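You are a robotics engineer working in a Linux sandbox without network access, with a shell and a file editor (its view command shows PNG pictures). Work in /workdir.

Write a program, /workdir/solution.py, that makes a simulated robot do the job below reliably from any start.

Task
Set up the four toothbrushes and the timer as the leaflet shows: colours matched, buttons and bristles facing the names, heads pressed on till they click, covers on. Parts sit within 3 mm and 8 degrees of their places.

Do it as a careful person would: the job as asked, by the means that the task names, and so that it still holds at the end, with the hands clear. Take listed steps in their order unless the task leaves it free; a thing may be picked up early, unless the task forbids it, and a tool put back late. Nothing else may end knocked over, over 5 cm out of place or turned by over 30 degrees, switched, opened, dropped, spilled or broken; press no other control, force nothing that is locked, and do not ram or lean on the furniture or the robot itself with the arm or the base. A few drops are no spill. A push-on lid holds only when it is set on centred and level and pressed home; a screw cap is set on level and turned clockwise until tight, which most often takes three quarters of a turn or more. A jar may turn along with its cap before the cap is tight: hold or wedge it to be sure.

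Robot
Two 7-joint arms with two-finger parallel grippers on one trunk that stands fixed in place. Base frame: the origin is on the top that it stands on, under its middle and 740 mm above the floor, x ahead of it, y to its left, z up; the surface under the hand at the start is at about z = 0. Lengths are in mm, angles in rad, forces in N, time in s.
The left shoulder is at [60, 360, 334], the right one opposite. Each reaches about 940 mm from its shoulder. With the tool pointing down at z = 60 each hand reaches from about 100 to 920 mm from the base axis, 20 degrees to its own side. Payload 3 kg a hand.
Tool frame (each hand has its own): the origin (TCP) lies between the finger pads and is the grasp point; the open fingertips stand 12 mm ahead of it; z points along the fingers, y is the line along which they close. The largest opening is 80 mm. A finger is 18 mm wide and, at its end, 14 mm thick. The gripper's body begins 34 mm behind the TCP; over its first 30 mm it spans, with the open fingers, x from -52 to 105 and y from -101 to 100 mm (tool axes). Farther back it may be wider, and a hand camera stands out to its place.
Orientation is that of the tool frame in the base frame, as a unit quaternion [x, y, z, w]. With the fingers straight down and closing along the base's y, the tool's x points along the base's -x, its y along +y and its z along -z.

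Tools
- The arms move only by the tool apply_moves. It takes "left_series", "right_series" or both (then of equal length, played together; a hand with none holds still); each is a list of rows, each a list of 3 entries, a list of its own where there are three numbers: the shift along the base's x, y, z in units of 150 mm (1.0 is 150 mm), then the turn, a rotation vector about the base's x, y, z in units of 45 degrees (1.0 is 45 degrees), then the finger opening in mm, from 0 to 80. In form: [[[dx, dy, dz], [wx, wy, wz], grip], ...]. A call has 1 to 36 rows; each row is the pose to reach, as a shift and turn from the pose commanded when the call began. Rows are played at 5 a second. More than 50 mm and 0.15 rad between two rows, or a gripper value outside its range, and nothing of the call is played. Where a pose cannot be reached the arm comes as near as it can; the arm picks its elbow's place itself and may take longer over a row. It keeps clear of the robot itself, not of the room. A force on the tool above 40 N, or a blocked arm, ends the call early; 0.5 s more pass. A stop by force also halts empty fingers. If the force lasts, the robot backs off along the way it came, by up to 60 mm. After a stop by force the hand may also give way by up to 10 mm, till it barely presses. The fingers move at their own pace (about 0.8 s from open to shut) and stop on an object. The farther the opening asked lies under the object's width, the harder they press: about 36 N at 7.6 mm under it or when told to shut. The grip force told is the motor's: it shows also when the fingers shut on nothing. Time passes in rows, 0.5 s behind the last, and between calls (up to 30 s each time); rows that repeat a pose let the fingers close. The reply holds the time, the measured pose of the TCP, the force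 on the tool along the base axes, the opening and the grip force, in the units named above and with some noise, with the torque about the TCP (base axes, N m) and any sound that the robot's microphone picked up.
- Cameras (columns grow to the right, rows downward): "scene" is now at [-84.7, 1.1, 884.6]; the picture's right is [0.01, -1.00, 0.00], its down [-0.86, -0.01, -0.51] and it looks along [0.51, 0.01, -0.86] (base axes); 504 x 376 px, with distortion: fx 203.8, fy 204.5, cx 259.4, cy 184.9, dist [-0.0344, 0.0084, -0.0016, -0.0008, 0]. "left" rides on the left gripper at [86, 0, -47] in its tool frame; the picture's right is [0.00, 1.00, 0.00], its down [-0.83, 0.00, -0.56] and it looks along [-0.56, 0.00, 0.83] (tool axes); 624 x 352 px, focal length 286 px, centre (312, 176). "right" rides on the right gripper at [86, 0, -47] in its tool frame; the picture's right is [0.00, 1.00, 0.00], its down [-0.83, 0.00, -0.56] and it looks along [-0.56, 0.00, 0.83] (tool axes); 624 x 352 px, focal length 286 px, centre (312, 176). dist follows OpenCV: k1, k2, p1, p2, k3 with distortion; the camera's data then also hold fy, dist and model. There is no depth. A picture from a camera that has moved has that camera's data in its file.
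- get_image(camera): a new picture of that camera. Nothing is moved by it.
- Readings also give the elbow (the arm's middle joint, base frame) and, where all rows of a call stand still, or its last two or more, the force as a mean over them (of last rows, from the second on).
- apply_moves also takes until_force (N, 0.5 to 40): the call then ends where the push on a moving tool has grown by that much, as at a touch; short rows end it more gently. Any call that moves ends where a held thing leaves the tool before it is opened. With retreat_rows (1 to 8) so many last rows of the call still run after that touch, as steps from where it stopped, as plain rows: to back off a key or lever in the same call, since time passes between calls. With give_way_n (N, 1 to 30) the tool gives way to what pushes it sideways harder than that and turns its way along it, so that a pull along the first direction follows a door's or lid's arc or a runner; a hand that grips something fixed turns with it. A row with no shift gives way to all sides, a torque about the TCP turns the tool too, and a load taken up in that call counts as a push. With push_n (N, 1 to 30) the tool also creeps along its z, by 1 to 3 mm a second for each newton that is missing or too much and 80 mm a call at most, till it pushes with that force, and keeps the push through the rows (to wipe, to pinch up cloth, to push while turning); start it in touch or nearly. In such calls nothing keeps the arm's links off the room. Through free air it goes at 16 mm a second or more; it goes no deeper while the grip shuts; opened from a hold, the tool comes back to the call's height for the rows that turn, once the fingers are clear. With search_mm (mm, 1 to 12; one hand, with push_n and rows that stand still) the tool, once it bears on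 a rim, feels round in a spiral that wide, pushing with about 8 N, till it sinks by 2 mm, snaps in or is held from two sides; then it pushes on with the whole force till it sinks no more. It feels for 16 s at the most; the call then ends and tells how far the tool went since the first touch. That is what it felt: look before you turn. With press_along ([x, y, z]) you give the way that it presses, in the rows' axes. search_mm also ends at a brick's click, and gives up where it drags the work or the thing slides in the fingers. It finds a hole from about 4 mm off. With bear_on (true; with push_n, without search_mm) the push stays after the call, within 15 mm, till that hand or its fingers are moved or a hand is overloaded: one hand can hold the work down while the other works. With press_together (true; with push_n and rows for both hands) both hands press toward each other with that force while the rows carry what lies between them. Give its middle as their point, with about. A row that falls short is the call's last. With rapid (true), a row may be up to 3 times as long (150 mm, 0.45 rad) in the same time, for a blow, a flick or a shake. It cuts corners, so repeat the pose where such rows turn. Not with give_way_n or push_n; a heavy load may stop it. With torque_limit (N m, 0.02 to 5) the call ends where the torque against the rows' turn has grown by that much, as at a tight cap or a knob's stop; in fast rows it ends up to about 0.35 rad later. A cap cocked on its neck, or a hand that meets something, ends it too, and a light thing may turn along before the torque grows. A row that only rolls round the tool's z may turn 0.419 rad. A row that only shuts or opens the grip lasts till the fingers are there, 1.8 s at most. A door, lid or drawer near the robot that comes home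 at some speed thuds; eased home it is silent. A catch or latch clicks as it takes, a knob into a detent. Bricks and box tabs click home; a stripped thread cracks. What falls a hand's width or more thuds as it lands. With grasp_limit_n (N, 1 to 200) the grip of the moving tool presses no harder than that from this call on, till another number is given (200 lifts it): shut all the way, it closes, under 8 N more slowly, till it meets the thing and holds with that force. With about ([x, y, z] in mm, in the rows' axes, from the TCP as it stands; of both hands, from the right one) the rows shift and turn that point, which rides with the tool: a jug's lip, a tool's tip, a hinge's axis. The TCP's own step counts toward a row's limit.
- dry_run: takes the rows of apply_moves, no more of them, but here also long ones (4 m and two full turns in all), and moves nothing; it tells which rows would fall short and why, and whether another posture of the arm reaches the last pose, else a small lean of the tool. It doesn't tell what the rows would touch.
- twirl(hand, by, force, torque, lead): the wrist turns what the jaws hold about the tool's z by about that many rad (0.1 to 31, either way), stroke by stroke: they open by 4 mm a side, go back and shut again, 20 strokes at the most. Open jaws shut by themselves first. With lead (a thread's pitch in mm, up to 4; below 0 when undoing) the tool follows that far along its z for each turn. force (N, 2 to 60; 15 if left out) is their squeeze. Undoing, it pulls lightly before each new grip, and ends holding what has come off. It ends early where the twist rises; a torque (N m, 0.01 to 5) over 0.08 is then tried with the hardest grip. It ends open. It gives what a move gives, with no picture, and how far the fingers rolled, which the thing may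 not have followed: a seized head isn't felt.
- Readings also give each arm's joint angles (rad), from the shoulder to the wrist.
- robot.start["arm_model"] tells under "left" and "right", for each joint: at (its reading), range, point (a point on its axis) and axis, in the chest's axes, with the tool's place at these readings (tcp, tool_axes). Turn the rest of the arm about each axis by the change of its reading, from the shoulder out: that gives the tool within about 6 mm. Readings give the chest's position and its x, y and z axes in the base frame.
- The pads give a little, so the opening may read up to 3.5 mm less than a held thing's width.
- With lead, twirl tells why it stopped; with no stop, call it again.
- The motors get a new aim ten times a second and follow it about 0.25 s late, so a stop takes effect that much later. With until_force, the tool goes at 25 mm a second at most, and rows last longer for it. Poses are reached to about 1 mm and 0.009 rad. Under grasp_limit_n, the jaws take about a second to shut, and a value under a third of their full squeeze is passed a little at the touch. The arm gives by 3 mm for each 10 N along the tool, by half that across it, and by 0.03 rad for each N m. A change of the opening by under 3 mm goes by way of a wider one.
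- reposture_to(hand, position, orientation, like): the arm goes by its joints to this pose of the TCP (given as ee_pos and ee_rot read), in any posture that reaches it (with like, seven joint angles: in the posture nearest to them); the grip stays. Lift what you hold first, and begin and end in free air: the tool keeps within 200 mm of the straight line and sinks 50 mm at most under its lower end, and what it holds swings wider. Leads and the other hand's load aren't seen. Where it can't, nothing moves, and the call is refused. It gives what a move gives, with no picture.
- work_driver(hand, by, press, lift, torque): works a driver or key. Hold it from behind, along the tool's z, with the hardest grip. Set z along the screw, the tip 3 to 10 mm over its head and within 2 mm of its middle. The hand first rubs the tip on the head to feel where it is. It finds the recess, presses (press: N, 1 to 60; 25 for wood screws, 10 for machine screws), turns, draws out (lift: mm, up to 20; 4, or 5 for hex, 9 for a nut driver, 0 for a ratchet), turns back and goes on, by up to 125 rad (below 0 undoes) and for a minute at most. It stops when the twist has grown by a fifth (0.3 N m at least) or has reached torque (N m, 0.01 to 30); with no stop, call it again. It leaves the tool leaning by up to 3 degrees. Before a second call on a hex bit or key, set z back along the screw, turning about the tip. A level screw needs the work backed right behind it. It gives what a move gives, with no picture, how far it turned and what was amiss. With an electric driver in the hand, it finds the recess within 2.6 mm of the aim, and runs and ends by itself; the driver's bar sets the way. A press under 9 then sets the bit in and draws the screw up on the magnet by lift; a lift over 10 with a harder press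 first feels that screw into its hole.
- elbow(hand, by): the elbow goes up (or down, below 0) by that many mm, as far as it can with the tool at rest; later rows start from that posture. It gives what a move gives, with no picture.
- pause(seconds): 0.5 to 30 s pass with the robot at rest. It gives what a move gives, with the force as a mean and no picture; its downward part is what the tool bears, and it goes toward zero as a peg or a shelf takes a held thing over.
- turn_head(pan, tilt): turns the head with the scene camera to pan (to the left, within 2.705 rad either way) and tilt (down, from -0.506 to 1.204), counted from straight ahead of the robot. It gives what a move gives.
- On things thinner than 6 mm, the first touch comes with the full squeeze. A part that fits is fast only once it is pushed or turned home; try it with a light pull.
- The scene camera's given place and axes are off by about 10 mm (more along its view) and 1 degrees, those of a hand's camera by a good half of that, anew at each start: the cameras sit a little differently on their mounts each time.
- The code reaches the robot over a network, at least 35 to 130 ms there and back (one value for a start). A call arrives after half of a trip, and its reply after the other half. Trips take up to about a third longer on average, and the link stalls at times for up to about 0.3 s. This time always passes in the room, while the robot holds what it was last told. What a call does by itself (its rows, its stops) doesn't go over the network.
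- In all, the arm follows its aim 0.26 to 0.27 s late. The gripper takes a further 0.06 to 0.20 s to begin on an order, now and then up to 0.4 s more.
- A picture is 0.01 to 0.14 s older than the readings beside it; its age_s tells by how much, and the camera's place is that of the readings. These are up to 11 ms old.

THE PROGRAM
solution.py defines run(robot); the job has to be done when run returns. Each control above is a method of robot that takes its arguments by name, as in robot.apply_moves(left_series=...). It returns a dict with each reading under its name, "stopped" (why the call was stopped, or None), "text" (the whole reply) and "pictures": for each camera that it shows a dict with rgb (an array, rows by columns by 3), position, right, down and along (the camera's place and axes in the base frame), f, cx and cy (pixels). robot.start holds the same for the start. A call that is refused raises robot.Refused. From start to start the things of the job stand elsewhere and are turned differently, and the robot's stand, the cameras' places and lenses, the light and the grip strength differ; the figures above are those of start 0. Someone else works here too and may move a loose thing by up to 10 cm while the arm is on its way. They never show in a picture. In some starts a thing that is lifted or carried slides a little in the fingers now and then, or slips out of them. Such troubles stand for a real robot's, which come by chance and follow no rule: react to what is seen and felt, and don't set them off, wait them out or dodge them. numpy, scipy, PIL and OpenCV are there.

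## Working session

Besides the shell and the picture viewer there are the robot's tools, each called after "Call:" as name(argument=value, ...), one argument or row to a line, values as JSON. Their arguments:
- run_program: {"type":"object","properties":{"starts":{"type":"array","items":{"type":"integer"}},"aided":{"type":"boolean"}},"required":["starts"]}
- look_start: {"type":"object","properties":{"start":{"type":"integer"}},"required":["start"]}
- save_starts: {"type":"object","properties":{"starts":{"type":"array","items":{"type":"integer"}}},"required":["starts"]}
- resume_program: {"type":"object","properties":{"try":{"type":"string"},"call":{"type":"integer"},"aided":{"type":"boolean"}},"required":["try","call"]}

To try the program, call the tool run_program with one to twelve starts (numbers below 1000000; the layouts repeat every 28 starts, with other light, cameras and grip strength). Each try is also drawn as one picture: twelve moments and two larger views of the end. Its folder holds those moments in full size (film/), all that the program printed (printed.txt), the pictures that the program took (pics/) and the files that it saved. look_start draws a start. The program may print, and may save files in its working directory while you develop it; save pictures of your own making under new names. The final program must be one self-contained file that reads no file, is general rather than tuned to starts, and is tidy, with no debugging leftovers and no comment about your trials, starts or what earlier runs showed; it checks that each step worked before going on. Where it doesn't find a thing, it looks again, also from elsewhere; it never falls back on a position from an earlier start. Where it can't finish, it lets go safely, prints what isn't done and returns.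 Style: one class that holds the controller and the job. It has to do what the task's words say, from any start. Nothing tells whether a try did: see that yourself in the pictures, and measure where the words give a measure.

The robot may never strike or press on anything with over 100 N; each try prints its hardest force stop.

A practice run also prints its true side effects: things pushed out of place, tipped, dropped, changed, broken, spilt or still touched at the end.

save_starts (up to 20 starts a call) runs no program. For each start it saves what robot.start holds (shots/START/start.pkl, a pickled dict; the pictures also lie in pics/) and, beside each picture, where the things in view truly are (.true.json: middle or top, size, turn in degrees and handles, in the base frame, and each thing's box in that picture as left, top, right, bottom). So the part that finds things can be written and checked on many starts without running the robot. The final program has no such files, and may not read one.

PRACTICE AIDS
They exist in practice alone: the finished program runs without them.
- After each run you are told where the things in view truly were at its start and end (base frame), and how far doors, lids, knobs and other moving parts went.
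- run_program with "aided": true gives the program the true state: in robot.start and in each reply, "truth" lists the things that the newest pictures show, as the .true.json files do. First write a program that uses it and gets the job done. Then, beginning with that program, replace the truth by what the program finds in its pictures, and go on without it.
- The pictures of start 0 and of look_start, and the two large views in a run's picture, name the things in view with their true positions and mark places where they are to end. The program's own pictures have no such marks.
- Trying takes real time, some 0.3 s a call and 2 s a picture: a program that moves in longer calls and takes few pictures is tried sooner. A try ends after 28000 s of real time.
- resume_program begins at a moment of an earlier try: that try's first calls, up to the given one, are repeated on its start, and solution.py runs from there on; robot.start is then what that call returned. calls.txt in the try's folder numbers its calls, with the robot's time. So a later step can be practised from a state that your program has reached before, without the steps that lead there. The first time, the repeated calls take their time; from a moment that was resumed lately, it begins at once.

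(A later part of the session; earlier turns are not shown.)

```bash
                                  for x, y, z, radius in FINGER_SPHERES for side in (-1, 1)]
        if laden:
            axis = np.linspace((0, 0, 6), (0, 0, KINDS[self.load.kind].length - 6), 8)
            spheres += [(*centre, 15) for centre in transform(inv(self.grasp.pose), axis)]
        links = link_poses(hand, joints)
        groups = [(links[k], np.array(group, float)) for k, group in {**ARM_SPHERES, 6: spheres}.items()]
        centres = np.concatenate([transform(link, group[:, :3]) for link, group in groups], -2)
        radii = np.concatenate([group[:, 3] for _, group in groups])
        return (distances(centres, obstacles) - radii[:, None]).min(-2)

    def reach(self, hand, tool, opening, obstacles, least=1, laden=False):
        """How awkward and tight it is to take a tool pose (inf if impossible), and the posture for it."""
        joints = postures(hand, tool)
        if not len(joints):
            return np.inf, None
        slack = np.minimum(joints - JOINT_LOW, JOINT_HIGH - joints)
        costs = (0.4 * joints[:, 2] ** 2 + 0.5 * joints[:, 4] ** 2 + (660 - link_poses(hand, joints)[3][:, Z, 3]) / 200
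                 + 100 * (np.maximum(0.18 - slack, 0) ** 2).sum(1))
        gap = self.gaps(hand, joints[costs.argmin()], opening, obstacles, laden).min()
        return costs.min() + (max(least + 8 - gap, 0) / 4) ** 2 if gap > least else np.inf, joints[costs.argmin()]

    def route(self, start, goal, clear):
        """Postures to pass from start to goal: direct, over the top, or else found by growing random trees."""
        def lifted(joints, height):
            tool = link_poses(self.hand, joints)[-1]
            above = postures(self.hand, move(z=height - tool[Z, 3]) @ tool) if height > tool[Z, 3] + 20 else []
            return [above[norm(above - joints, axis=1).argmin()]] if len(above) else []

        for via, height in product(([], [np.r_[READY[:6], (start[6] + goal[6]) / 2]]), range(0, 451, 50)):
            route = [start] + lifted(start, height) + via + lifted(goal, height) + [goal]
            if all(map(clear, route, route[1:])):
                return route
        trees = [[start]], [[goal]]
        for k in range(3000):
            own, other = trees[k % 2], trees[1 - k % 2]
            aim = self.random.normal((start + goal + READY) / 3, np.array([.3, .3, .1, .3, .1, .3, .3]) + abs(goal - start) / 2)
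            stem = min(own, key=lambda way: norm(way[-1] - aim))
            node = stem[-1] + (aim.clip(JOINT_LOW + 0.1, JOINT_HIGH - 0.1) - stem[-1]) * self.random.uniform(0.1, 1)
            tool = link_poses(self.hand, node)[-1]
            if tool[Z, 3] < 520 and tool[Z, Z] < -0.2 and clear(stem[-1], node):
                own.append(stem + [node])
                mate = min(other, key=lambda way: norm(way[-1] - node))
                if clear(node, mate[-1]):
                    return (own[-1] + mate[::-1])[::1 - 2 * (k % 2)]
        raise RuntimeError("there is no clear way for the arm")

    def travel(self, goal):
        """Takes the arm at work to a posture, with what it holds, clear of everything."""
        start = self.joints(self.hand)
        obstacles = self.obstacles(self.hand, blanket=True, idle=self.joints(HANDS[self.hand == "left"]))

        def gaps(joints):
            return self.gaps(self.hand, joints, max(self.opening(), self.grip), obstacles, bool(self.load))

        ends = gaps(np.array([start, goal])).min(0)
        wanted = np.minimum(25, ends - 1 - abs(ends) / 5)
        route = self.route(start, goal, lambda a, b: (gaps(np.linspace(a, b, 3 + int(norm(b - a) / 0.04))) >= wanted).all())
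        poses = []
        for a, b in zip(route, route[1:]):
            probes = link_poses(self.hand, np.linspace(a, b, 21))[-1]
            shift, angle = np.max(list(map(apart, probes, probes[1:])), 0) * 20
            count = 1 + int(max(shift / 32, angle / 6.5))
            poses += list(link_poses(self.hand, np.linspace(a, b, count + 1))[-1][[*range(1, count + 1), count]])
        if not self.play(poses) or apart(self.tool(), poses[-1])[0] > 15:
            raise RuntimeError("the arm was stopped on its way")

    def plan(self, part, pose, targets, holds):
        """The best of the holds (hand, grasp) and targets for moving a part. With no pose it is held already."""
        rooms, known = {hand: self.obstacles(hand, leave_out=part) for hand in HANDS}, {}

        def lean(tool):
            return (np.arccos(-tool[Z, Z].clip(-1, 1)) / 0.4) ** 2

        def stance(hand, grasp, place):
            """The cost of holding the part at a place, and the postures drawn back from it and lifted off it."""
            tool = place @ grasp.pose
            key = hand, grasp.width, (tool.round(1) + 0).tobytes()
            if key not in known:
                obstacles, found = np.vstack([rooms[hand], *prisms_of(part, place)]), []
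                for goal in (tool, tool @ move(z=-HOVER), move(z=HOVER) @ tool):
                    found.append(self.reach(hand, goal, grasp.opening, obstacles))
                    if found[-1][0] == np.inf or norm(found[-1][1] - found[0][1]) > 1.5:
                        found = [(np.inf, None)] * 3
                        break
                known[key] = found[0][0] + max(found[1][0], found[2][0]) / 2, found[1][1], found[2][1]
            return known[key]

        options = [(grasp.cost + lean(target @ grasp.pose) + (0 if pose is None else lean(pose @ grasp.pose))
                    + 0.5 * (hand != self.hand), hand, grasp, target) for hand, grasp in holds for target in targets]
        best = Record(cost=40, hand=None)
        for cost, hand, grasp, target in sorted(options, key=lambda option: option[0]):
            if cost >= best.cost:
                break
            taking = (0, None) if pose is None else stance(hand, grasp, pose)
            if cost + taking[0] < best.cost:
                putting = stance(hand, grasp, target)
                cost += taking[0] + putting[0] + (0 if pose is None or putting[2] is None else 0.1 * abs(taking[1] - putting[2])[6])
                if cost < best.cost:
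                    best = Record(cost=cost, hand=hand, grasp=grasp, target=target, above_part=taking[1], above_target=putting[2])
        return best if best.hand else None
E
python3 - <<'E'
p='/workdir/src/d_vision.py'; s=open(p).read()
s=s.replace('''    def tool_in(self, view):''','''    def snap(self):
        """Takes a picture with the hand at work, once it is at rest."""
        self.call("pause", seconds=0.5)
        picture = self.call("get_image", camera=self.hand)["pictures"][self.hand]
        view = self.new_view(picture)
        if self.load:
            self.load.pose = self.tool_in(view) @ inv(self.grasp.pose)
        return view

    def look_at(self, point, azimuth, pitch, distance):
        """Looks at a point from as near the given direction as the arm can; gives one view or none."""
        obstacles, best = self.obstacles(self.hand, blanket=True), (np.inf, None)
        options = [((swing / 25) ** 2 + (dip / 12) ** 2 + (scale != 1), azimuth + swing, pitch + dip, distance * scale)
                   for swing, dip, scale in product(range(-180, 180, 20), (0, -12, 12, 24), (1, 1.2, 0.85, 1.5))]
        for cost, azimuth, pitch, distance in sorted(options):
            if cost < best[0] and pitch <= 92:
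                camera = move(*point) @ turn(Z, azimuth * DEG) @ turn(Y, (pitch + 90) * DEG) @ turn(Z, 90 * DEG) @ move(z=-distance)
                effort, joints = self.reach(self.hand, camera @ inv(MOUNT), 80, obstacles, 10, bool(self.load))
                best = min(best, (cost + effort, joints), key=lambda option: option[0])
        if best[0] == np.inf:
            return []
        self.grip = self.grip if self.load else 80
        self.travel(best[1])
        return [self.snap()]

    def tool_in(self, view):''')
s=s.replace('''def new_view(self, hand, picture, tool, opening):
        """A picture with what goes with it. Its camera's axes are finer than the tool's reading."""
        axes = np.eye(4)''','''def new_view(self, picture):
        """A picture with what goes with it. Its camera's axes are finer than the tool's reading."""
        hand, tool, axes = self.hand, self.tool(), np.eye(4)''').replace("tool=fine, opening=opening,","tool=fine, opening=self.opening(),")
s+='''
    def face(self, handle, views):
        """Turns a handle's pose about its axis until the white panel with the button is where it is seen."""
        around = yaws(2)
        points = transform(around, np.array([(0, -13.2, z) for z in (44, 49, 60, 65, 70, 91, 96)], float))
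        votes, weights = np.zeros((2, len(around)))
        for view in views:
            pose = inv(self.camera(view)) @ handle.pose
            toward = inv(pose)[:2, 3] - points[:, 0, :2]
            facing = (toward * points[:, 0, :2]).sum(1) / norm(toward, axis=1) / 13.2
            pixels = self.project(view, pose, points).astype("f4")
            canvas, shown = self.render(view, self.things)
            own = [number for number, piece in enumerate(shown, 1) if piece.thing is handle]
            weight = np.isin(cv2.remap(canvas, pixels, None, cv2.INTER_NEAREST), own) * (facing[:, None] - 0.3).clip(0)
            tone = cv2.remap(view.tone, pixels, None, cv2.INTER_LINEAR)
            colour, white = (norm(tone[..., :2] - np.mean(COLOURS[name][:2], 0), axis=2) for name in (handle.colour, "white"))
            votes += (weight * ((colour - white) / (colour + white) * 2).clip(-1, 1)).sum(1)
            weights += weight.sum(1)
        profile = votes / (weights + 0.5)
        scores = sum(np.roll(profile, shift) * (1 - (shift / 19) ** 2) for shift in range(-18, 19)) + 0.3 * around[:, 0, 0]
        handle.pose = handle.pose @ around[scores.argmax()]
'''
open(p,'w').write(s)
E
cat > src/e_job.py <<'E'

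    # ------------------------------------------------------------------------------------ finding
    def survey(self):
        """Looks the table over, with both hands unless one holds a part."""
        views = []
        for hand in [self.hand] if self.load else sorted(HANDS, key=lambda hand: hand != self.hand):
            self.use(hand)
            for x, y, azimuth, pitch, distance in SURVEY:
                views += self.look_at((x, y * SIDE[hand], 0), azimuth * SIDE[hand], pitch, distance)
        return views

    def look_at_stand(self):
        return [view for along, azimuth, pitch, distance in STAND_LOOKS for view in
                self.look_at((self.stand.pose @ move(along, -25, 30))[:3, 3], azimuth * SIDE[self.hand], pitch, distance)]

    def table(self):
        return (60, self.walls[1].pose[Y, 3]), (self.walls[2].pose[X, 3], self.walls[0].pose[Y, 3])

    def floor_at(self, point):
        """The height of the tray, stand or table under a point."""
        for thing, half_x, half_y, height in [(self.stand, 145, 50, 30)] + [(tray, 120, 100, 4) for tray in self.trays]:
            if (abs(transform(inv(thing.pose), point[None])[0, :2]) < (half_x, half_y)).all():
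                return height
        return 0

    def find_stand(self, views):
        pose, _ = self.sweep(self.stand, views, yaws(4), ((60, -450), (600, 450)), 7)
        pose, score = self.climb(self.stand, pose, views, (4, 4, 0, 0, 0, 2))
        if score < 0.35:
            raise RuntimeError("the stand was not found")
        self.stand.pose = pose

    def find_room(self, views):
        """Finds the leaflet and the foot of each wall."""
        pose, _ = self.best_of(self.leaflet, [move(x, y) @ turn(Z, (angle - 90) * DEG) for x, y, angle in
                                              product(range(380, 620, 7), range(-200, 201, 20), range(-15, 16, 3))], views)
        pose, score = self.climb(self.leaflet, pose, views, (4, 8, 0, 0, 0, 1))
        self.leaflet.pose = pose if score > 0.4 else None
        for wall, angle, offsets, nearest in zip(self.walls, (0, 180, -90), ([390], [-390], [-400, 400]), (480, 480, 640)):
            pose, score = self.best_of(wall, [turn(Z, angle * DEG) @ move(offset, distance) for offset in offsets
                                              for distance in range(nearest, 850, 5)], views)
            wall.pose = pose if score > 0.3 else wall.pose

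    def find_trays(self, views):
        for tray, side, fixtures in zip(self.trays, (1, -1), (HANDLE_TRAY, HEAD_TRAY)):
            area = (150, min(50 * side, 600 * side)), (600, max(50 * side, 600 * side))
            pose, _ = self.sweep(tray, views, turn(Z, -np.pi) @ yaws(6, 180), area, 8)
            tray.pose, score = self.climb(tray, pose, views, (4, 4, 0, 0, 0, 2))
            if score < 0.4:
                raise RuntimeError("a tray was not found")
            self.fit(tray, views, (8, 8, 0, 0, 0, 4), reaches=(10, 6, 3, 2))
            tray.bulk[5:] = [(move(x, y), radius, radius, 0, height, radius) for x, y, radius, height in fixtures]

    def find_part(self, part, views):
        """Finds a part standing or lying anywhere on the table. Heads are first sought on their pins."""
        if part.kind == "head":
            pose, score = self.best_of(part, [self.trays[1].pose @ move(x + a, b, 4) for x in ROW
                                              for a, b in product((-3, 0, 3), repeat=2)], views)
            if score > 0.25:
                part.pose = pose
                return
        choices = [move(z=3)[None], move(z=10)[None]] if part.kind == "ring" else [
            move(z=3)[None], move(z=15 if part.kind in ("timer", "handle") else 9) @ yaws(12) @ turn(X, np.pi / 2)]
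        found = []
        for attitudes in choices:
            pose, _ = self.sweep(part, views, attitudes, self.table())
            found.append(self.climb(part, pose, views, (2, 2, 0, 0, 0, 0) if len(attitudes) == 1 else (3, 3, 3, 4, 4, 4)))
            if found[0][1] > 0.6:
                break
        pose, score = max(found, key=lambda option: option[1] + 0.05 * option[0][Z, Z])
        if score > 0.42:
            part.pose = pose
            if pose[Z, Z] > 0.99 and pose[Z, 3] < 5:
                pose[Z, 3] = self.floor_at(pose[:3, 3])

    def find_parts(self, views):
        for part in self.parts:
            if part.pose is None:
                self.find_part(part, views)
                if part.pose is not None and part.pose[Z, Z] > 0.99:
                    self.refine(part, views)

    def refine(self, part, views):
        """Measures a part's pose closely and tells whether the pictures bear it out."""
        upright, found = part.pose[Z, Z] > 0.99, []
        spins = {"cover": yaws(30, 180), "head": yaws(30)}.get(part.kind, yaws(360)) if not part.seat else yaws(360)
        for pose in part.pose @ spins:
            part.pose = pose
            spread = (3, 3, 0, 0, 0, 10 * (part.kind in ("cover", "head"))) if upright else (3, 3, 3, 5, 5, 5)
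            found.append((self.fit(part, views, spread, reaches=(5, 3, 1.5, 1)), part.pose))
        support, part.pose = max(found, key=lambda option: option[0])
        if part.kind == "handle":
            self.face(part, views)
        return support > 0.2

    def inspect(self, part):
        """Looks at a part from close by and from three sides; tells whether it is there."""
        middle = (part.pose @ move(z=KINDS[part.kind].length / 2))[:3, 3]
        self.use(HANDS[int(middle[Y] < 0)])
        views = [view for azimuth in (-80, 0, 80) for view in self.look_at(middle, azimuth, 62, 240)]
        if part.pose[Z, Z] < 0.99:
            part.pose, _ = self.climb(part, part.pose, views, (3, 3, 3, 4, 4, 4))
        return self.refine(part, views)

    def start_up(self):
        """Parks the arms, finds everything and calibrates the hand cameras on the stand."""
        for hand in HANDS:
            self.hand = hand
            self.use(None)
        views = self.survey()
        self.find_stand(views)
        self.find_room(views)
        close = self.look_at_stand()
        self.use(HANDS[self.hand == "left"])
        close += self.look_at_stand()
        if self.calibrate(views + close)[0] > 0.3:
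            raise RuntimeError("the cameras could not be calibrated")
        self.find_room(views)
        self.find_trays(views)
        self.find_parts(views)

    def take_stock(self):
        """Looks everything over again and finds what is no longer where it was."""
        views = self.survey()
        before = self.stand.pose
        if self.evidence(self.stand, [before], views)[0] < 0.6:
            self.find_stand(views)
            self.fit(self.stand, views + self.look_at_stand(), (6, 6, 0, 0, 0, 3), reaches=(8, 5, 3, 1))
        if not self.load:
            self.find_trays(views)
        for part in self.parts:
            if part.seat:
                part.pose = self.stand.pose @ inv(before) @ part.pose
            elif not self.load and part.pose is not None and self.evidence(part, [part.pose], views)[0] < 0.3:
                part.pose = None
        self.find_parts(views)

    # ------------------------------------------------------------------------------------ working
    def seated(self, kind, name):
        return next((part for part in self.parts if part.kind == kind and part.seat == name), None)

    def seats(self, kind, name):
        """The poses in which a part of this kind sits rightly at a name's place."""
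        rule = KINDS[kind]
        pose = self.stand.pose @ move(HOLES[name], 10.5, rule.height)
        if rule.base != "stand":
            base = self.seated(rule.base, name).pose
            pose[:2, 3] = (base @ move(0, rule.offset, rule.height + rule.depth - base[Z, 3]))[:2, 3]
        return pose @ yaws(rule.period)

    def free_spots(self, near):
        """Places on the bare table with room around them, the nearest first."""
        spots = np.mgrid[200:560:30, -480:481:30, 15:16].reshape(3, -1).T
        room = np.sort(distances(spots, self.obstacles(self.hand)), 1)[:, 1]
        spots = [spot for spot, gap in zip(spots, room) if gap > 45 and self.floor_at(spot) == 0]
        return [move(*spot[:2]) for spot in sorted(spots, key=lambda spot: norm(spot[:2] - near[:2]))]

    def choose(self, part, name):
        """Plans a part's move to its seat or, where no single grasp does it, to a spot on the way."""
        seats, holds = self.seats(part.kind, name), list(product(HANDS, grasps_of(part.kind)))
        pose, first_holds = (None, [(self.hand, self.grasp)]) if self.load else (part.pose, holds)
        plan = self.plan(part, pose, seats, first_holds)
        if plan:
            plan.name = name
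            return plan
        for spot in self.free_spots((part.pose + seats[0])[:3, 3] / 2)[:60:2]:
            plan = self.plan(part, pose, spot @ yaws(30), first_holds)
            if plan and self.plan(part, plan.target, seats, holds):
                plan.name = None
                return plan
        return None

    def pick(self, part, name):
        """Takes a part from where it is seen to be, and gives the plan for putting it down."""
        if part.pose[Z, Z] < 0.99 and not self.inspect(part):
            part.pose = None
            raise RuntimeError(f"the {part.kind} is not where it was seen")
        for _ in range(3):
            plan, expected = self.choose(part, name), part.pose
            if not plan:
                raise RuntimeError(f"the {part.kind} cannot be reached")
            self.use(plan.hand)
            self.grip = plan.grasp.opening
            self.travel(plan.above_part)
            views = [self.snap()]
            if not self.refine(part, views):
                part.pose = None
                raise RuntimeError(f"the {part.kind} is not where it was seen")
            part.pose = min(part.pose @ yaws(KINDS[part.kind].period), key=lambda pose: apart(pose, expected)[1])
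            if max(apart(part.pose, expected)) < 8:
                break
        else:
            raise RuntimeError(f"the {part.kind} does not keep still")
        expected = part.pose
        self.settle(part.pose @ plan.grasp.pose @ move(z=-45), 1)
        views.append(self.snap())
        if not self.refine(part, views) or apart(part.pose, expected)[0] > 3:
            part.pose = None
            raise RuntimeError(f"the {part.kind} has moved")
        part.pose = min(part.pose @ yaws(KINDS[part.kind].period), key=lambda pose: apart(pose, expected)[1])
        tool = part.pose @ plan.grasp.pose
        self.settle(tool @ move(z=-30), 0.6)
        if not self.glide(tool, 8, until_force=5) and apart(self.tool(), tool)[0] > 3:
            raise RuntimeError("the fingers met something on the way to a part")
        self.settle(tool, 0.4)
        self.set_grip(0)
        if abs(self.opening() - plan.grasp.width) > 2:
            raise RuntimeError(f"the fingers did not close well on the {part.kind}")
        view = self.snap()
        self.load, self.grasp = part, Record(**vars(plan.grasp))
        self.grasp.pose = inv(part.pose) @ self.tool_in(view)
        self.grasp.pose = self.grasp.pose @ move(y=inv(self.grasp.pose)[Y, 3])
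        self.measure_hold(view)
        part.seat = None
        self.glide(move(z=HOVER) @ self.tool(), 15)
        return plan

    def measure_hold(self, view):
        """Sees how the part sits between the fingers now."""
        tool = self.tool_in(view)
        self.load.pose = tool @ inv(self.grasp.pose)
        support = self.fit(self.load, [view], (1, 0.3, 2, 0.5, 2, 0), tool, (5, 3, 1.5, 1))
        self.load.pose = tool @ inv(self.grasp.pose)
        return support

    def aim(self, plan):
        """Looks at the held part and at what is to take it, and gives the part's target anew."""
        view, rule = self.snap(), KINDS[self.load.kind]
        self.measure_hold(view)
        if not plan.name:
            return plan.target
        base = self.stand if rule.base == "stand" else self.seated(rule.base, plan.name)
        before = base.pose
        if self.fit(base, [view], (0.3, 0.3, 0, 0, 0, 0.05)) < 0.15:
            base.pose = before
            raise RuntimeError(f"the {base.kind} is not where it was seen")
        return min(self.seats(self.load.kind, plan.name), key=lambda pose: apart(pose, plan.target)[1])

    def insert(self, target, rule):
        """Slides the held part home; where it catches on the rim it is lifted and tried a little aside."""
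        for radius, angle in [(0, 0)] + list(product((0.9, 1.8), np.arange(6) * np.pi / 3)):
            tool = move(radius * np.cos(angle), radius * np.sin(angle)) @ target @ self.grasp.pose
            self.settle(move(z=rule.depth + 3) @ tool)
            self.glide(move(z=rule.depth - 6) @ tool, 2, until_force=4)
            if self.tool()[Z, 3] - tool[Z, 3] < rule.depth - 4:
                break
        else:
            raise RuntimeError(f"the {self.load.kind} does not go in")
        self.clicked = False
        self.glide(move(z=-1.5 - 0.3 * rule.force) @ tool, 2, until_force=rule.force)
        return abs(self.tool()[Z, 3] - tool[Z, 3]) < 2

    def put(self, plan):
        """Carries the held part to its target, sets it down or home and sees that it sits rightly."""
        part, rule = self.load, KINDS[self.load.kind]
        self.travel(plan.above_target)
        target = self.aim(plan)
        self.settle(move(z=rule.depth + 5) @ target @ self.grasp.pose, 1)
        target = self.aim(plan)
        if plan.name:
            home = self.insert(target, rule)
        else:
            home = not self.glide(move(z=-5) @ target @ self.grasp.pose, 2, until_force=3)
        self.load, part.pose, part.seat = None, target, plan.name
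        self.set_grip(self.grasp.opening)
        views = []
        for distance in (45, HOVER - 45):
            self.glide(self.tool() @ move(z=-distance), 15)
            views.append(self.snap())
        if not self.refine(part, views):
            part.pose = part.seat = None
            raise RuntimeError(f"the {part.kind} did not stay where it was put")
        shift, angle = min((apart(part.pose, pose) for pose in target @ yaws(rule.period)), key=lambda error: error[1])
        if not home or shift > 2.5 or angle > 4.5:
            part.seat = None

    def recover(self):
        """Gets the hand up and clear after a failed step."""
        if not self.load:
            self.set_grip(max(self.grip, self.opening() + 12 if self.opening() < 60 else 80))
        tool = self.tool()
        if tool[Z, 3] < 260:
            self.glide(move(z=min(HOVER, 280 - tool[Z, 3])) @ tool, 15, until_force=15)

    def steps(self):
        """What is not done yet, in the leaflet's order."""
        order = [("timer", "purple")] + list(product(("handle", "ring", "head", "cover"), LABELS))
        return [step for step in order if not self.seated(*step)]

    def do_step(self, kind, name):
        if self.load:
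            plan = self.choose(self.load, name)
            if not plan:
                raise RuntimeError(f"there is no place for the {kind}")
        else:
            parts = [part for part in self.parts if part.kind == kind and not part.seat and part.pose is not None
                     and part.colour in (name, "white", "aqua")]
            if not parts:
                raise RuntimeError(f"the {kind} was not found")
            plan = self.pick(parts[0], name)
        self.put(plan)

    def run(self):
        self.start_up()
        troubles = 0
        for _ in range(40):
            if not self.steps() or troubles > 6:
                break
            try:
                self.do_step(*self.steps()[0])
            except (RuntimeError, self.robot.Refused) as trouble:
                print("Looking again:", trouble)
                troubles += 1
                self.recover()
                self.take_stock()
        self.use(None)
        if self.steps():
            print("Not done:", ", ".join(f"{name} {kind}" for kind, name in self.steps()))


def run(robot):
    Station(robot).run()
E
cat > dev2/hooks.py <<'E'


# ---- development hooks
import pickle as _pickle, time as _time, traceback as _tb
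np.set_printoptions(suppress=True, precision=1, linewidth=200)
_LOG = []; _REC = []; _TRUTH = {}
def _log(*a): _LOG.append(' '.join(str(x) for x in a))
def _six(p): return 'None' if p is None else '[%s]' % ' '.join('%.1f' % x for x in np.r_[p[:3, 3], rotation_vector(p) / DEG])
def _nm(t): return t.kind + ':' + str(t.colour)
def _wrap(name, after=None, before=None):
    f = getattr(Station, name)
    def g(self, *a, **k):
        ctx = before(self, *a, **k) if before else None
        try: r = f(self, *a, **k)
        except RuntimeError as e:
            if name in ('do_step', 'start_up', 'take_stock', 'recover'): _log('!!', name, e)
            raise
        if after: after(self, r, ctx, *a, **k)
        return r
    setattr(Station, name, g)
def _call(self, r, ctx, name, **k):
    self.n = getattr(self, 'n', 0) + 1
    _REC.append((name, k, _slim(r)))
    if name == 'get_image': self.pic = getattr(self, 'pic', 0) + 1
    if r.get('stopped') or r.get('heard'): _log('  #%d' % self.n, name, 'stopped', str(r.get('stopped'))[:90], 'heard', r.get('heard'), 'z', r.get(self.hand + '_ee_pos'), 'F', r.get(self.hand + '_wrist_force'), 'open', r.get(self.hand + '_opening'))
    if r.get('truth'): self.truth = r['truth']
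def _slim(r): return {k: ({c: {a: b for a, b in p.items() if a != 'rgb'} for c, p in v.items()} if k == 'pictures' and v else v) for k, v in r.items()}
def _true(self, t):
    if t.pose is None or t.kind not in KINDS or not getattr(self, 'truth', None): return ''
    c = (t.pose @ move(0, -2 * (t.kind == 'head'), KINDS[t.kind].length / 2))[:3, 3]
    e = [x for x in self.truth if x['name'].endswith(t.kind) and 'centre' in x]
    if not e: return ''
    e = min(e, key=lambda x: norm(c - x['centre']))
    return 'TRUE d%s yaw %s' % (c - e['centre'], e.get('yaw'))
_wrap('call', _call)
_fit = Station.fit
def _f(self, thing, *a, **k):
    p = thing.pose; r = _fit(self, thing, *a, **k); self.fits = getattr(self, 'fits', [])[-20:] + [(r, p, thing.pose)]; return r
Station.fit = _f
def _best(self, n0): return max(self.fits[-n0:], key=lambda x: x[0])[0]
def _rb(self, part, views): self.fits = []; return part.pose
_wrap('refine', lambda s, r, c, part, views: _log('  #%d p%d refine' % (s.n, s.pic), _nm(part), r, 'sup %.2f' % max(x[0] for x in s.fits), _six(part.pose), 'moved %.1f' % apart(c, part.pose)[0], _true(s, part)), _rb)
_wrap('measure_hold', lambda s, r, c, v: _log('  #%d p%d hold' % (s.n, s.pic), 'sup %.2f' % s.fits[-1][0], 'fit', _six(inv(s.tool_in(v)) @ s.fits[-1][2] @ inv(s.fits[-1][1]) @ s.tool_in(v)), 'open', s.opening(), _true(s, s.load)))
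_wrap('aim', lambda s, r, c, plan: _log('  aim sup %.2f' % s.fits[-1][0], 'moved', (s.fits[-1][2] - s.fits[-1][1])[:2, 3].round(2), _six(r)))
_wrap('choose', lambda s, r, c, part, name: _log('  plan', r and (r.hand, r.name, round(r.cost, 1), _six(r.grasp.pose @ DOWN)), '%.1fs' % (_time.time() - c)), lambda *a: _time.time())
_wrap('do_step', None, lambda s, *a: _log('STEP', *a, '#%d t=%.0f' % (s.n, s.state['t'])))
_wrap('insert', lambda s, r, c, target, rule: _log('  insert', r, 'calls', s.n - c, 'click', s.clicked, 'err', _six(inv(target) @ s.tool() @ inv(s.grasp.pose))), lambda s, *a: s.n)
_wrap('calibrate', lambda s, r, c, v: _log('cal', r, _six(s.stand.pose), *[_six(inv(MOUNT) @ m) for m in s.mounts.values()]))
_wrap('find_part', lambda s, r, c, part, v: _log('  find', _nm(part), _six(part.pose), part.pose is not None and '%.2f' % s.evidence(part, [part.pose], v)[0]))
_wrap('route', lambda s, r, c, a, b, cl: _time.time() - c > 3 and _log('  route', len(r), '%.1fs' % (_time.time() - c)), lambda *a: _time.time())
_wrap('travel', lambda s, r, c, goal: abs(s.joints(s.hand) - goal).max() > .5 and _log('  #%d posture off' % s.n, (s.joints(s.hand) - goal).round(2)))
_run = run
def run(robot):
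    t = _time.time()
    try: _run(robot)
    except Exception: _log(_tb.format_exc()); print(_tb.format_exc()[-400:])
    finally:
        open('log.txt', 'w').write('\n'.join(_LOG) + '\n'); _pickle.dump((_slim(robot.start), _REC), open('rec.pkl', 'wb')); print('real', round(_time.time() - t))
E
cat > build.sh <<'E'
#!/bin/bash
cd /workdir; cat src/a_head.py src/b_things.py src/c_motion.py src/d_vision.py src/e_job.py > clean.py
if [ "$1" = final ]; then cp clean.py solution.py; else cat clean.py dev2/hooks.py > solution.py; fi
python3 -m pyflakes clean.py 2>/dev/null; python3 -c "import solution"
E
chmod +x build.sh; ./build.sh; wc -l clean.py
```

```text
1080 clean.py
```

Call:
run_program(
  starts=[0],
  aided=true,
)

```text
start 0: the program ran to its end; ended at 1346 s after 733 calls; force stops 0; side effects: none; picture: runs/015_start0/film.png
truly, at the start (base frame, mm): stone toothbrush stand middle [284.0, 88.0, 15.0], turned 13.0 degrees; blue toothbrush handle middle [407.0, 321.0, 78.0], turned -89.0 degrees; bristle cover middle [431.0, -126.0, 15.0], turned -151.0 degrees; pink toothbrush handle middle [405.0, 433.0, 78.0], turned -89.0 degrees; bristle cover middle [404.0, -329.0, 19.0], turned 18.0 degrees; green toothbrush handle middle [407.0, 266.0, 78.0], turned -89.0 degrees; bristle cover middle [449.0, -31.0, 15.0], turned 69.0 degrees; orange toothbrush handle middle [406.0, 377.0, 78.0], turned -89.0 degrees; bristle cover middle [286.0, -434.0, 15.0], turned 68.0 degrees; sand timer middle [435.0, -210.0, 51.0], turned -92.0 degrees; brush head middle [355.0, -201.0, 44.0], turned -90.0 degrees; brush head middle [355.0, -257.0, 44.0], turned -90.0 degrees; brush head middle [355.0, -313.0, 44.0], turned -90.0 degrees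; brush head middle [355.0, -369.0, 44.0], turned -90.0 degrees; toothbrush leaflet middle [583.0, -7.0, 133.0], turned -89.0 degrees; handle tray middle [361.0, 349.0, 10.0], turned -89.0 degrees
truly, at the end (base frame, mm): stone toothbrush stand middle [284.0, 88.0, 15.0], turned 13.0 degrees; blue toothbrush handle middle [173.0, 71.0, 82.0], turned 5.0 degrees; bristle cover middle [431.0, -126.0, 15.0], turned -151.0 degrees; pink toothbrush handle middle [227.0, 85.0, 82.0], turned 11.0 degrees; pink marker ring middle [228.0, 85.0, 130.0], turned -92.0 degrees; bristle cover middle [404.0, -329.0, 19.0], turned 18.0 degrees; green toothbrush handle middle [337.0, 111.0, 82.0], turned 16.0 degrees; green marker ring middle [315.0, 431.0, 14.0], turned -89.0 degrees; bristle cover middle [449.0, -31.0, 15.0], turned 69.0 degrees; orange toothbrush handle middle [391.0, 123.0, 82.0], turned 16.0 degrees; orange marker ring middle [317.0, 320.0, 14.0], turned -89.0 degrees; bristle cover middle [286.0, -434.0, 15.0], turned 68.0 degrees; sand timer middle [282.0, 97.0, 55.0], turned -49.0 degrees; brush head middle [355.0, -201.0, 44.0], turned -90.0 degrees; brush head middle [355.0, -257.0, 44.0], turned -90.0 degrees; brush head middle [355.0, -313.0, 44.0], turned -90.0 degrees
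truly, parts that move: baby oil bottle flip lid turns from 0 (shut) to 150 (open) degrees: -0 at the start, -0 to -0 on the way, -0 at the end
Looking again: the ring cannot be reached
Looking again: the ring cannot be reached
Looking again: the ring cannot be reached
Looking again: the ring cannot be reached
Looking again: the ring cannot be reached
Looking again: the ring cannot be reached
Looking again: the ring cannot be reached
Not done: green ring, orange ring, blue head, pink head, green head, orange head, blue cover, pink cover, green cover, orange cover
real 1770
```

```bash
cd /workdir; sed -n '1p;36,110p' runs/015_start0/log.txt | cut -c1-190
```

```text
  #15 posture off [ 0.7 -0.1 -0.7 -0.  -0.5  0.1  0.4]
  find cover:aqua [286.7 -433.9 0.0 0.0 0.0 0.0] 0.74
  #74 p18 refine cover:aqua True sup 0.51 [286.6 -434.0 0.0 0.0 0.0 69.3] moved 0.1 TRUE d[ 0.6 -0.  -0. ] yaw 68.0
  find cover:aqua [404.8 -328.8 4.0 0.0 0.0 0.0] 0.71
  #74 p18 refine cover:aqua True sup 0.45 [403.9 -329.0 4.0 0.0 0.0 18.1] moved 0.9 TRUE d[-0.1  0.   0. ] yaw 18.0
  find cover:aqua [448.3 -31.1 0.0 0.0 0.0 0.0] 0.71
  #74 p18 refine cover:aqua True sup 0.53 [448.8 -30.4 0.0 0.0 0.0 67.1] moved 0.9 TRUE d[-0.2  0.6 -0. ] yaw 69.0
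STEP timer purple #74 t=135
  plan ('right', 'purple', np.float64(0.9), '[0.0 0.0 86.0 0.0 -0.0 0.0]') 1.3s
  #81 p19 refine timer:purple True sup 0.57 [434.9 -209.8 4.0 0.0 0.0 0.0] moved 0.1 TRUE d[-0.1  0.2  0. ] yaw -92.0
  #84 p20 refine timer:purple True sup 0.57 [435.2 -210.0 4.0 0.0 0.0 0.0] moved 0.3 TRUE d[ 0.2 -0.   0. ] yaw -92.0
  #96 p21 hold sup 0.40 fit [-0.5 0.2 0.6 0.5 0.5 0.0] open 24.1 TRUE d[ 0.2 -0.3 -0. ] yaw -92.0
  #98 posture off [-0.6  0.   0.6 -0.  -0.1  0.   0.1]
  #100 p22 hold sup 0.51 fit [-0.9 0.2 0.8 0.6 0.4 -0.0] open 24.1 TRUE d[ 0.   0.6 -0.7] yaw -48.0
  aim sup 0.72 moved [-0.3  0.2] [281.6 98.1 8.0 0.0 0.0 43.4]
  #104 p23 hold sup 0.49 fit [-0.9 0.2 0.8 0.7 0.6 -0.0] open 24.1 TRUE d[0.1 0.6 0.2] yaw -49.0
  aim sup 0.75 moved [-0.4 -0.3] [281.2 97.8 8.0 0.0 0.0 43.4]
  #110 apply_moves stopped stopped in row 10 (right hand): the force on the tool changed by as much as was asked; the heard None z [280.9, 97.2, 94.7] F [1.2, 0.2, 0.5] open 24.1
  insert True calls 6 click False err [0.3 -0.0 0.2 0.2 -0.3 -0.1]
  #117 p25 refine timer:purple True sup 0.54 [281.7 97.2 8.0 0.0 0.0 43.4] moved 0.8 TRUE d[-0.3  0.2  0. ] yaw -49.0
STEP handle blue #117 t=215
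  plan ('right', 'blue', np.float64(5.6), '[0.0 0.0 119.0 17.6 -7.3 134.1]') 1.3s
  #120 p26 refine handle:blue True sup 0.50 [406.3 321.5 4.0 0.0 0.0 -86.0] moved 0.2 TRUE d[-0.7  0.5  0. ] yaw -89.0
  #124 p27 refine handle:blue True sup 0.49 [406.2 321.4 4.0 0.0 0.0 -86.0] moved 0.1 TRUE d[-0.8  0.4  0. ] yaw -89.0
  #135 p28 hold sup 0.30 fit [0.8 0.4 0.6 -0.2 -4.3 -0.0] open 22.8 TRUE d[ 0.1 -0.3  0. ] yaw -89.0
  #141 p29 hold sup 0.36 fit [0.9 0.4 1.4 -0.2 -1.4 -0.0] open 22.8 TRUE d[ 0.3  0.1 -0.5] yaw 10.0
  aim sup 0.65 moved [0.2 0.1] [172.5 72.1 8.0 0.0 0.0 13.4]
  #146 p30 hold sup 0.36 fit [0.9 0.3 1.3 -0.3 -1.4 0.0] open 22.8 TRUE d[-0.   0.7  0.2] yaw 10.0
  aim sup 0.73 moved [0.1 0.1] [172.6 72.1 8.0 0.0 0.0 13.4]
  #152 apply_moves stopped stopped in row 10 (right hand): the force on the tool changed by as much as was asked; the heard None z [172.8, 71.9, 127.3] F [-0.7, 0.6, 0.7] open 22.8
  insert True calls 6 click False err [0.6 0.2 0.3 -0.0 -0.2 -0.3]
  #159 p32 refine handle:blue True sup 0.39 [173.5 71.4 8.0 0.0 0.0 15.4] moved 1.2 TRUE d[ 0.5 -0.6 -0. ] yaw 10.0
STEP handle pink #159 t=268
  plan ('right', 'pink', np.float64(9.3), '[0.0 0.0 119.0 42.8 -5.6 159.8]') 1.4s
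  #162 p33 refine handle:pink True sup 0.42 [404.9 433.7 4.0 0.0 0.0 -86.0] moved 0.4 TRUE d[-0.1  0.7  0. ] yaw -89.0
  #165 p34 refine handle:pink True sup 0.38 [404.9 434.0 4.0 0.0 0.0 -86.0] moved 0.3 TRUE d[-0.1  1.   0. ] yaw -89.0
  #176 p35 hold sup 0.20 fit [-1.1 -0.9 0.8 1.6 -2.2 0.0] open 22.9 TRUE d[-0.4  1.   0. ] yaw -89.0
  #182 p36 hold sup 0.46 fit [0.4 -0.2 -0.0 0.0 -0.8 -0.0] open 22.9 TRUE d[-0.5 -0.4 -0.6] yaw 10.0
  aim sup 0.74 moved [-0.1 -0.1] [227.0 85.0 8.0 0.0 0.0 13.4]
  #187 p37 hold sup 0.45 fit [0.5 -0.2 -0.1 0.1 -0.9 -0.0] open 22.9 TRUE d[-0.2 -0.6  0.4] yaw 11.0
  aim sup 0.69 moved [ 0.1 -0.1] [227.2 84.8 8.0 0.0 0.0 13.4]
  #193 apply_moves stopped stopped in row 10 (right hand): the force on the tool changed by as much as was asked; the heard None z [227.2, 85.3, 127.7] F [0.4, -0.6, 0.5] open 22.9
  insert True calls 6 click False err [0.3 0.0 0.0 0.0 0.1 -0.5]
  #200 p39 refine handle:pink True sup 0.43 [226.9 85.1 8.0 0.0 0.0 13.4] moved 0.4 TRUE d[-0.1  0.1 -0. ] yaw 10.0
STEP handle green #200 t=321
  plan ('left', 'green', np.float64(5.1), '[0.0 0.0 119.0 -5.9 14.2 44.7]') 1.9s
  #207 p40 refine handle:green True sup 0.59 [407.1 265.6 4.0 -0.0 -0.0 -94.0] moved 0.3 TRUE d[ 0.1 -0.4  0. ] yaw -89.0
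  #211 p41 refine handle:green True sup 0.56 [407.1 265.8 4.0 -0.0 -0.0 -94.0] moved 0.2 TRUE d[ 0.1 -0.2  0. ] yaw -89.0
  #223 p42 hold sup 0.33 fit [0.3 -0.2 -0.0 -0.0 -1.0 0.0] open 23.0 TRUE d[-0.5  0.1  0. ] yaw -89.0
  #225 posture off [-0.5 -0.   0.6 -0.   0.3  0.1 -0.2]
  #227 p43 hold sup 0.38 fit [0.4 -0.1 -0.1 -0.0 -0.5 0.0] open 23.0 TRUE d[-1.  -0.6 -0.2] yaw 19.0
  aim sup 0.69 moved [-0.1 -0.2] [336.0 110.6 8.0 0.0 0.0 13.4]
  #232 p44 hold sup 0.38 fit [0.4 -0.1 -0.1 0.1 -0.5 0.0] open 23.0 TRUE d[-0.2 -0.  -0.3] yaw 18.0
  aim sup 0.73 moved [-0.1  0.1] [335.9 110.6 8.0 0.0 0.0 13.4]
  #238 apply_moves stopped stopped in row 10 (left hand): the force on the tool changed by as much as was asked; the  heard None z [336.1, 110.3, 126.8] F [-0.5, -0.5, 0.0] open 23.0
  insert True calls 6 click False err [0.7 -0.7 0.2 -0.2 -0.2 0.1]
  #245 p46 refine handle:green True sup 0.55 [336.7 110.0 8.0 0.0 0.0 5.4] moved 1.0 TRUE d[-0.3  0.  -0. ] yaw 18.0
STEP handle green #245 t=376
  plan ('left', 'green', np.float64(4.2), '[0.0 0.0 119.0 31.3 -18.1 116.8]') 1.3s
  #250 p47 refine handle:green True sup 0.60 [337.1 110.6 8.0 0.0 0.0 17.4] moved 0.7 TRUE d[ 0.1  0.6 -0. ] yaw 18.0
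  plan ('left', 'green', np.float64(4.1), '[0.0 0.0 119.0 15.7 -9.1 119.2]') 1.1s
  #253 p48 refine handle:green True sup 0.47 [337.2 110.2 8.0 0.0 0.0 17.4] moved 0.4 TRUE d[ 0.2  0.2 -0. ] yaw 18.0
  #258 p49 refine handle:green True sup 0.47 [337.4 110.0 8.0 0.0 0.0 15.4] moved 0.3 TRUE d[ 0.4  0.  -0. ] yaw 18.0
  #268 p50 hold sup 0.32 fit [-0.1 -0.0 -0.6 0.2 -1.2 0.0] open 23.1 TRUE d[ 0.9 -0.6 -0. ] yaw 18.0
  #272 p51 hold sup 0.41 fit [-0.3 0.2 -0.0 0.5 -0.7 0.0] open 23.1 TRUE d[ 0.  -0.5  0.5] yaw 16.0
  aim sup 0.68 moved [0.1 0.2] [336.0 110.8 8.0 0.0 0.0 13.4]
  #276 p52 hold sup 0.39 fit [-0.4 0.2 -0.2 0.4 -0.6 0.0] open 23.1 TRUE d[ 0.6 -0.9 -0.4] yaw 16.0
  aim sup 0.71 moved [ 0.1 -0.1] [336.1 110.7 8.0 0.0 0.0 13.4]
  #282 apply_moves stopped stopped in row 10 (left hand): the force on the tool changed by as much as was asked; the  heard None z [336.6, 109.9, 127.0] F [0.0, -0.7, 0.2] open 23.1
  insert True calls 6 click False err [0.5 -0.8 -0.0 0.1 0.1 0.2]
  #289 p54 refine handle:green True sup 0.47 [337.4 110.0 8.0 0.0 0.0 13.4] moved 1.4 TRUE d[ 0.4 -1.  -0. ] yaw 16.0
STEP handle orange #289 t=429
  plan ('left', 'orange', np.float64(4.6), '[0.0 0.0 119.0 -5.9 14.2 44.7]') 1.0s
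  #293 p55 refine handle:orange True sup 0.61 [405.4 377.6 4.0 -0.0 -0.0 -94.0] moved 0.5 TRUE d[-0.6  0.6  0. ] yaw -89.0
  #297 p56 refine handle:orange True sup 0.54 [405.4 377.8 4.0 -0.0 -0.0 -92.0] moved 0.2 TRUE d[-0.6  0.8  0. ] yaw -89.0
  #308 p57 hold sup 0.36 fit [-0.1 0.2 -0.2 -0.1 -1.2 0.0] open 23.0 TRUE d[-0.6 -0.2 -0. ] yaw -89.0
```

```bash
cd /workdir; sed -n '111,175p' runs/015_start0/log.txt | grep -v refine.handle | cut -c1-200 | sed 's/stopped stopped in row/row/; s/the force on the tool changed by as much as was asked; the//' | head -48; grep -c . runs/015_start0/calls.txt; grep -a 'plan None' runs/015_start0/log.txt; ls -l --time-style=full-iso runs/015_start0/pics/*.png | awk '{print $7,$9}' | sed -n '4p;21p;40p;60p;80p;$p'
```

```text
  #310 posture off [-0.6 -0.   0.6 -0.   0.2  0.1 -0.2]
  #312 p58 hold sup 0.44 fit [0.1 0.2 -0.4 -0.0 -0.5 0.0] open 23.0 TRUE d[-0.6 -0.3  0.3] yaw 16.0
  aim sup 0.73 moved [ 0.1 -0.1] [390.7 123.6 8.0 0.0 0.0 13.4]
  #316 p59 hold sup 0.37 fit [-0.5 0.2 -0.4 0.1 -0.2 -0.0] open 23.0 TRUE d[ 0.3 -1.2  0.4] yaw 16.0
  aim sup 0.73 moved [-0.1 -0.1] [390.6 123.5 8.0 0.0 0.0 13.4]
  #322 apply_moves row 10 (left hand):   heard None z [391.1, 123.7, 126.9] F [0.6, 0.2, 1.0] open 23.0
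  insert True calls 6 click False err [-0.5 -0.5 -0.1 0.1 0.3 -0.0]
STEP handle orange #329 t=476
  plan ('left', 'orange', np.float64(4.3), '[0.0 0.0 119.0 17.6 -7.3 134.1]') 1.1s
  plan ('left', 'orange', np.float64(4.2), '[0.0 0.0 119.0 15.7 -9.1 119.2]') 1.3s
  #353 p65 hold sup 0.45 fit [-0.5 -0.0 -0.1 -0.2 -0.1 0.0] open 23.2 TRUE d[ 0.1 -0.3  0. ] yaw 16.0
  #357 p66 hold sup 0.52 fit [-0.3 -0.0 -0.2 -0.1 -0.3 -0.0] open 23.2 TRUE d[-0.2  0.2 -0.6] yaw 16.0
  aim sup 0.69 moved [0.3 0.1] [390.9 123.6 8.0 0.0 0.0 13.4]
  #361 p67 hold sup 0.48 fit [-0.4 -0.0 -0.2 -0.2 -0.3 -0.0] open 23.2 TRUE d[ 0.6 -0.5 -0.3] yaw 16.0
  aim sup 0.71 moved [-0.1 -0.2] [390.8 123.4 8.0 0.0 0.0 13.4]
  #367 apply_moves row 10 (left hand):   heard None z [391.2, 123.5, 126.6] F [0.0, -0.3, 0.2] open 23.2
  insert True calls 6 click False err [0.8 -0.6 -0.0 0.1 0.1 0.0]
STEP ring blue #374 t=527
  plan ('right', 'blue', np.float64(7.4), '[0.0 0.0 14.0 17.6 -7.3 134.1]') 2.3s
  #382 p70 refine ring:blue True sup 0.36 [311.8 379.8 4.0 0.0 0.0 0.0] moved 4.7 TRUE d[-4.2  3.8 -6. ] yaw -89.0
  #387 p71 refine ring:blue True sup 0.27 [310.4 381.0 4.0 0.0 0.0 0.0] moved 1.8 TRUE d[-5.6  5.  -6. ] yaw -89.0
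  #399 p72 hold sup 0.30 fit [-1.2 0.1 -0.4 -0.1 15.9 -0.0] open 19.5 TRUE d[-5.4  5.1 -6. ] yaw -89.0
  #404 p73 hold sup 0.26 fit [-1.2 0.1 -0.4 -0.0 15.4 -0.0] open 19.5 TRUE d[ 1.9  6.8 -6.4] yaw -151.0
  aim sup 0.43 moved [-0.1  0.1] [173.4 71.5 126.0 0.0 0.0 -61.6]
  #410 p74 hold sup 0.12 fit [0.1 -0.1 -0.6 0.0 -0.6 0.0] open 20.5 TRUE d[ 1.8  6.8 -5.3] yaw -149.0
  aim sup 0.23 moved [-1.   0.7] [172.5 72.1 126.0 0.0 0.0 -61.6]
  #416 apply_moves row 3 (right hand):   heard None z [173.1, 72.9, 139.3] F [0.0, -0.6, -0.2] open 20.5
  insert True calls 6 click False err [-0.3 1.0 -0.8 0.5 0.1 0.2]
  #423 p76 refine ring:blue True sup 0.24 [172.7 70.9 126.0 0.0 0.0 -61.6] moved 1.2 TRUE d[ 77.7 110.9 126. ] yaw 77.0
STEP ring pink #423 t=594
  plan ('right', 'pink', np.float64(4.4), '[0.0 0.0 14.0 -0.0 -0.0 -120.0]') 1.7s
  #427 p77 refine ring:pink True sup 0.49 [315.3 261.4 4.0 0.0 0.0 0.0] moved 3.5 TRUE d[-1.7 -2.6 -6. ] yaw -89.0
  #432 p78 refine ring:pink True sup 0.35 [315.1 259.6 4.0 0.0 0.0 0.0] moved 1.8 TRUE d[-1.9 -4.4 -6. ] yaw -89.0
  #442 p79 hold sup 0.54 fit [2.9 -0.1 -4.5 -0.0 -0.8 0.0] open 20.2 TRUE d[-2.5 -3.6 -6. ] yaw -90.0
  #446 p80 hold sup 0.55 fit [1.9 -0.2 -3.8 0.1 -1.2 0.0] open 20.2 TRUE d[-2.2 -3.7 -6. ] yaw -92.0
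  aim sup 0.48 moved [0.3 0.1] [227.2 85.2 126.0 0.0 0.0 -1.6]
  #450 p81 hold sup 0.53 fit [1.4 -0.0 -3.0 0.0 -3.0 0.0] open 20.2 TRUE d[-2.3 -4.3 -6.2] yaw -92.0
  aim sup 0.40 moved [0.3 0.5] [227.5 85.6 126.0 0.0 0.0 -1.6]
  #456 apply_moves row 2 (right hand):   heard None z [227.3, 85.5, 142.1] F [0.4, 0.3, 0.5] open 20.2
  insert True calls 6 click False err [-0.7 -1.0 2.0 -0.2 -0.0 0.0]
  #463 p83 refine ring:pink True sup 0.41 [227.8 85.2 126.0 0.0 0.0 -1.6] moved 0.5 TRUE d[-0.2  0.2 -0. ] yaw -92.0
STEP ring green #463 t=638
  plan None 92.8s
!! do_step the ring cannot be reached
  #475 posture off [ 0.6 -0.1 -0.6 -0.  -0.4  0.1  0.3]
  #481 posture off [-0.6 -0.1  0.5 -0.   0.3  0.1 -0.3]
  #495 posture off [ 0.7 -0.1 -0.7 -0.  -0.4  0.1  0.4]
  #501 posture off [-0.5 -0.1  0.5 -0.   0.3  0.1 -0.3]
733
  plan None 92.8s
  plan None 72.0s
  plan None 65.0s
  plan None 117.0s
  plan None 106.1s
  plan None 112.7s
  plan None 131.4s
00:00:00.000000000 runs/015_start0/pics/010_left.png
00:00:00.000000000 runs/015_start0/pics/094_left.png
00:00:00.000000000 runs/015_start0/pics/218_right.png
00:00:00.000000000 runs/015_start0/pics/346_left.png
00:00:00.000000000 runs/015_start0/pics/471_right.png
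00:00:00.000000000 runs/015_start0/pics/788_left.png
```

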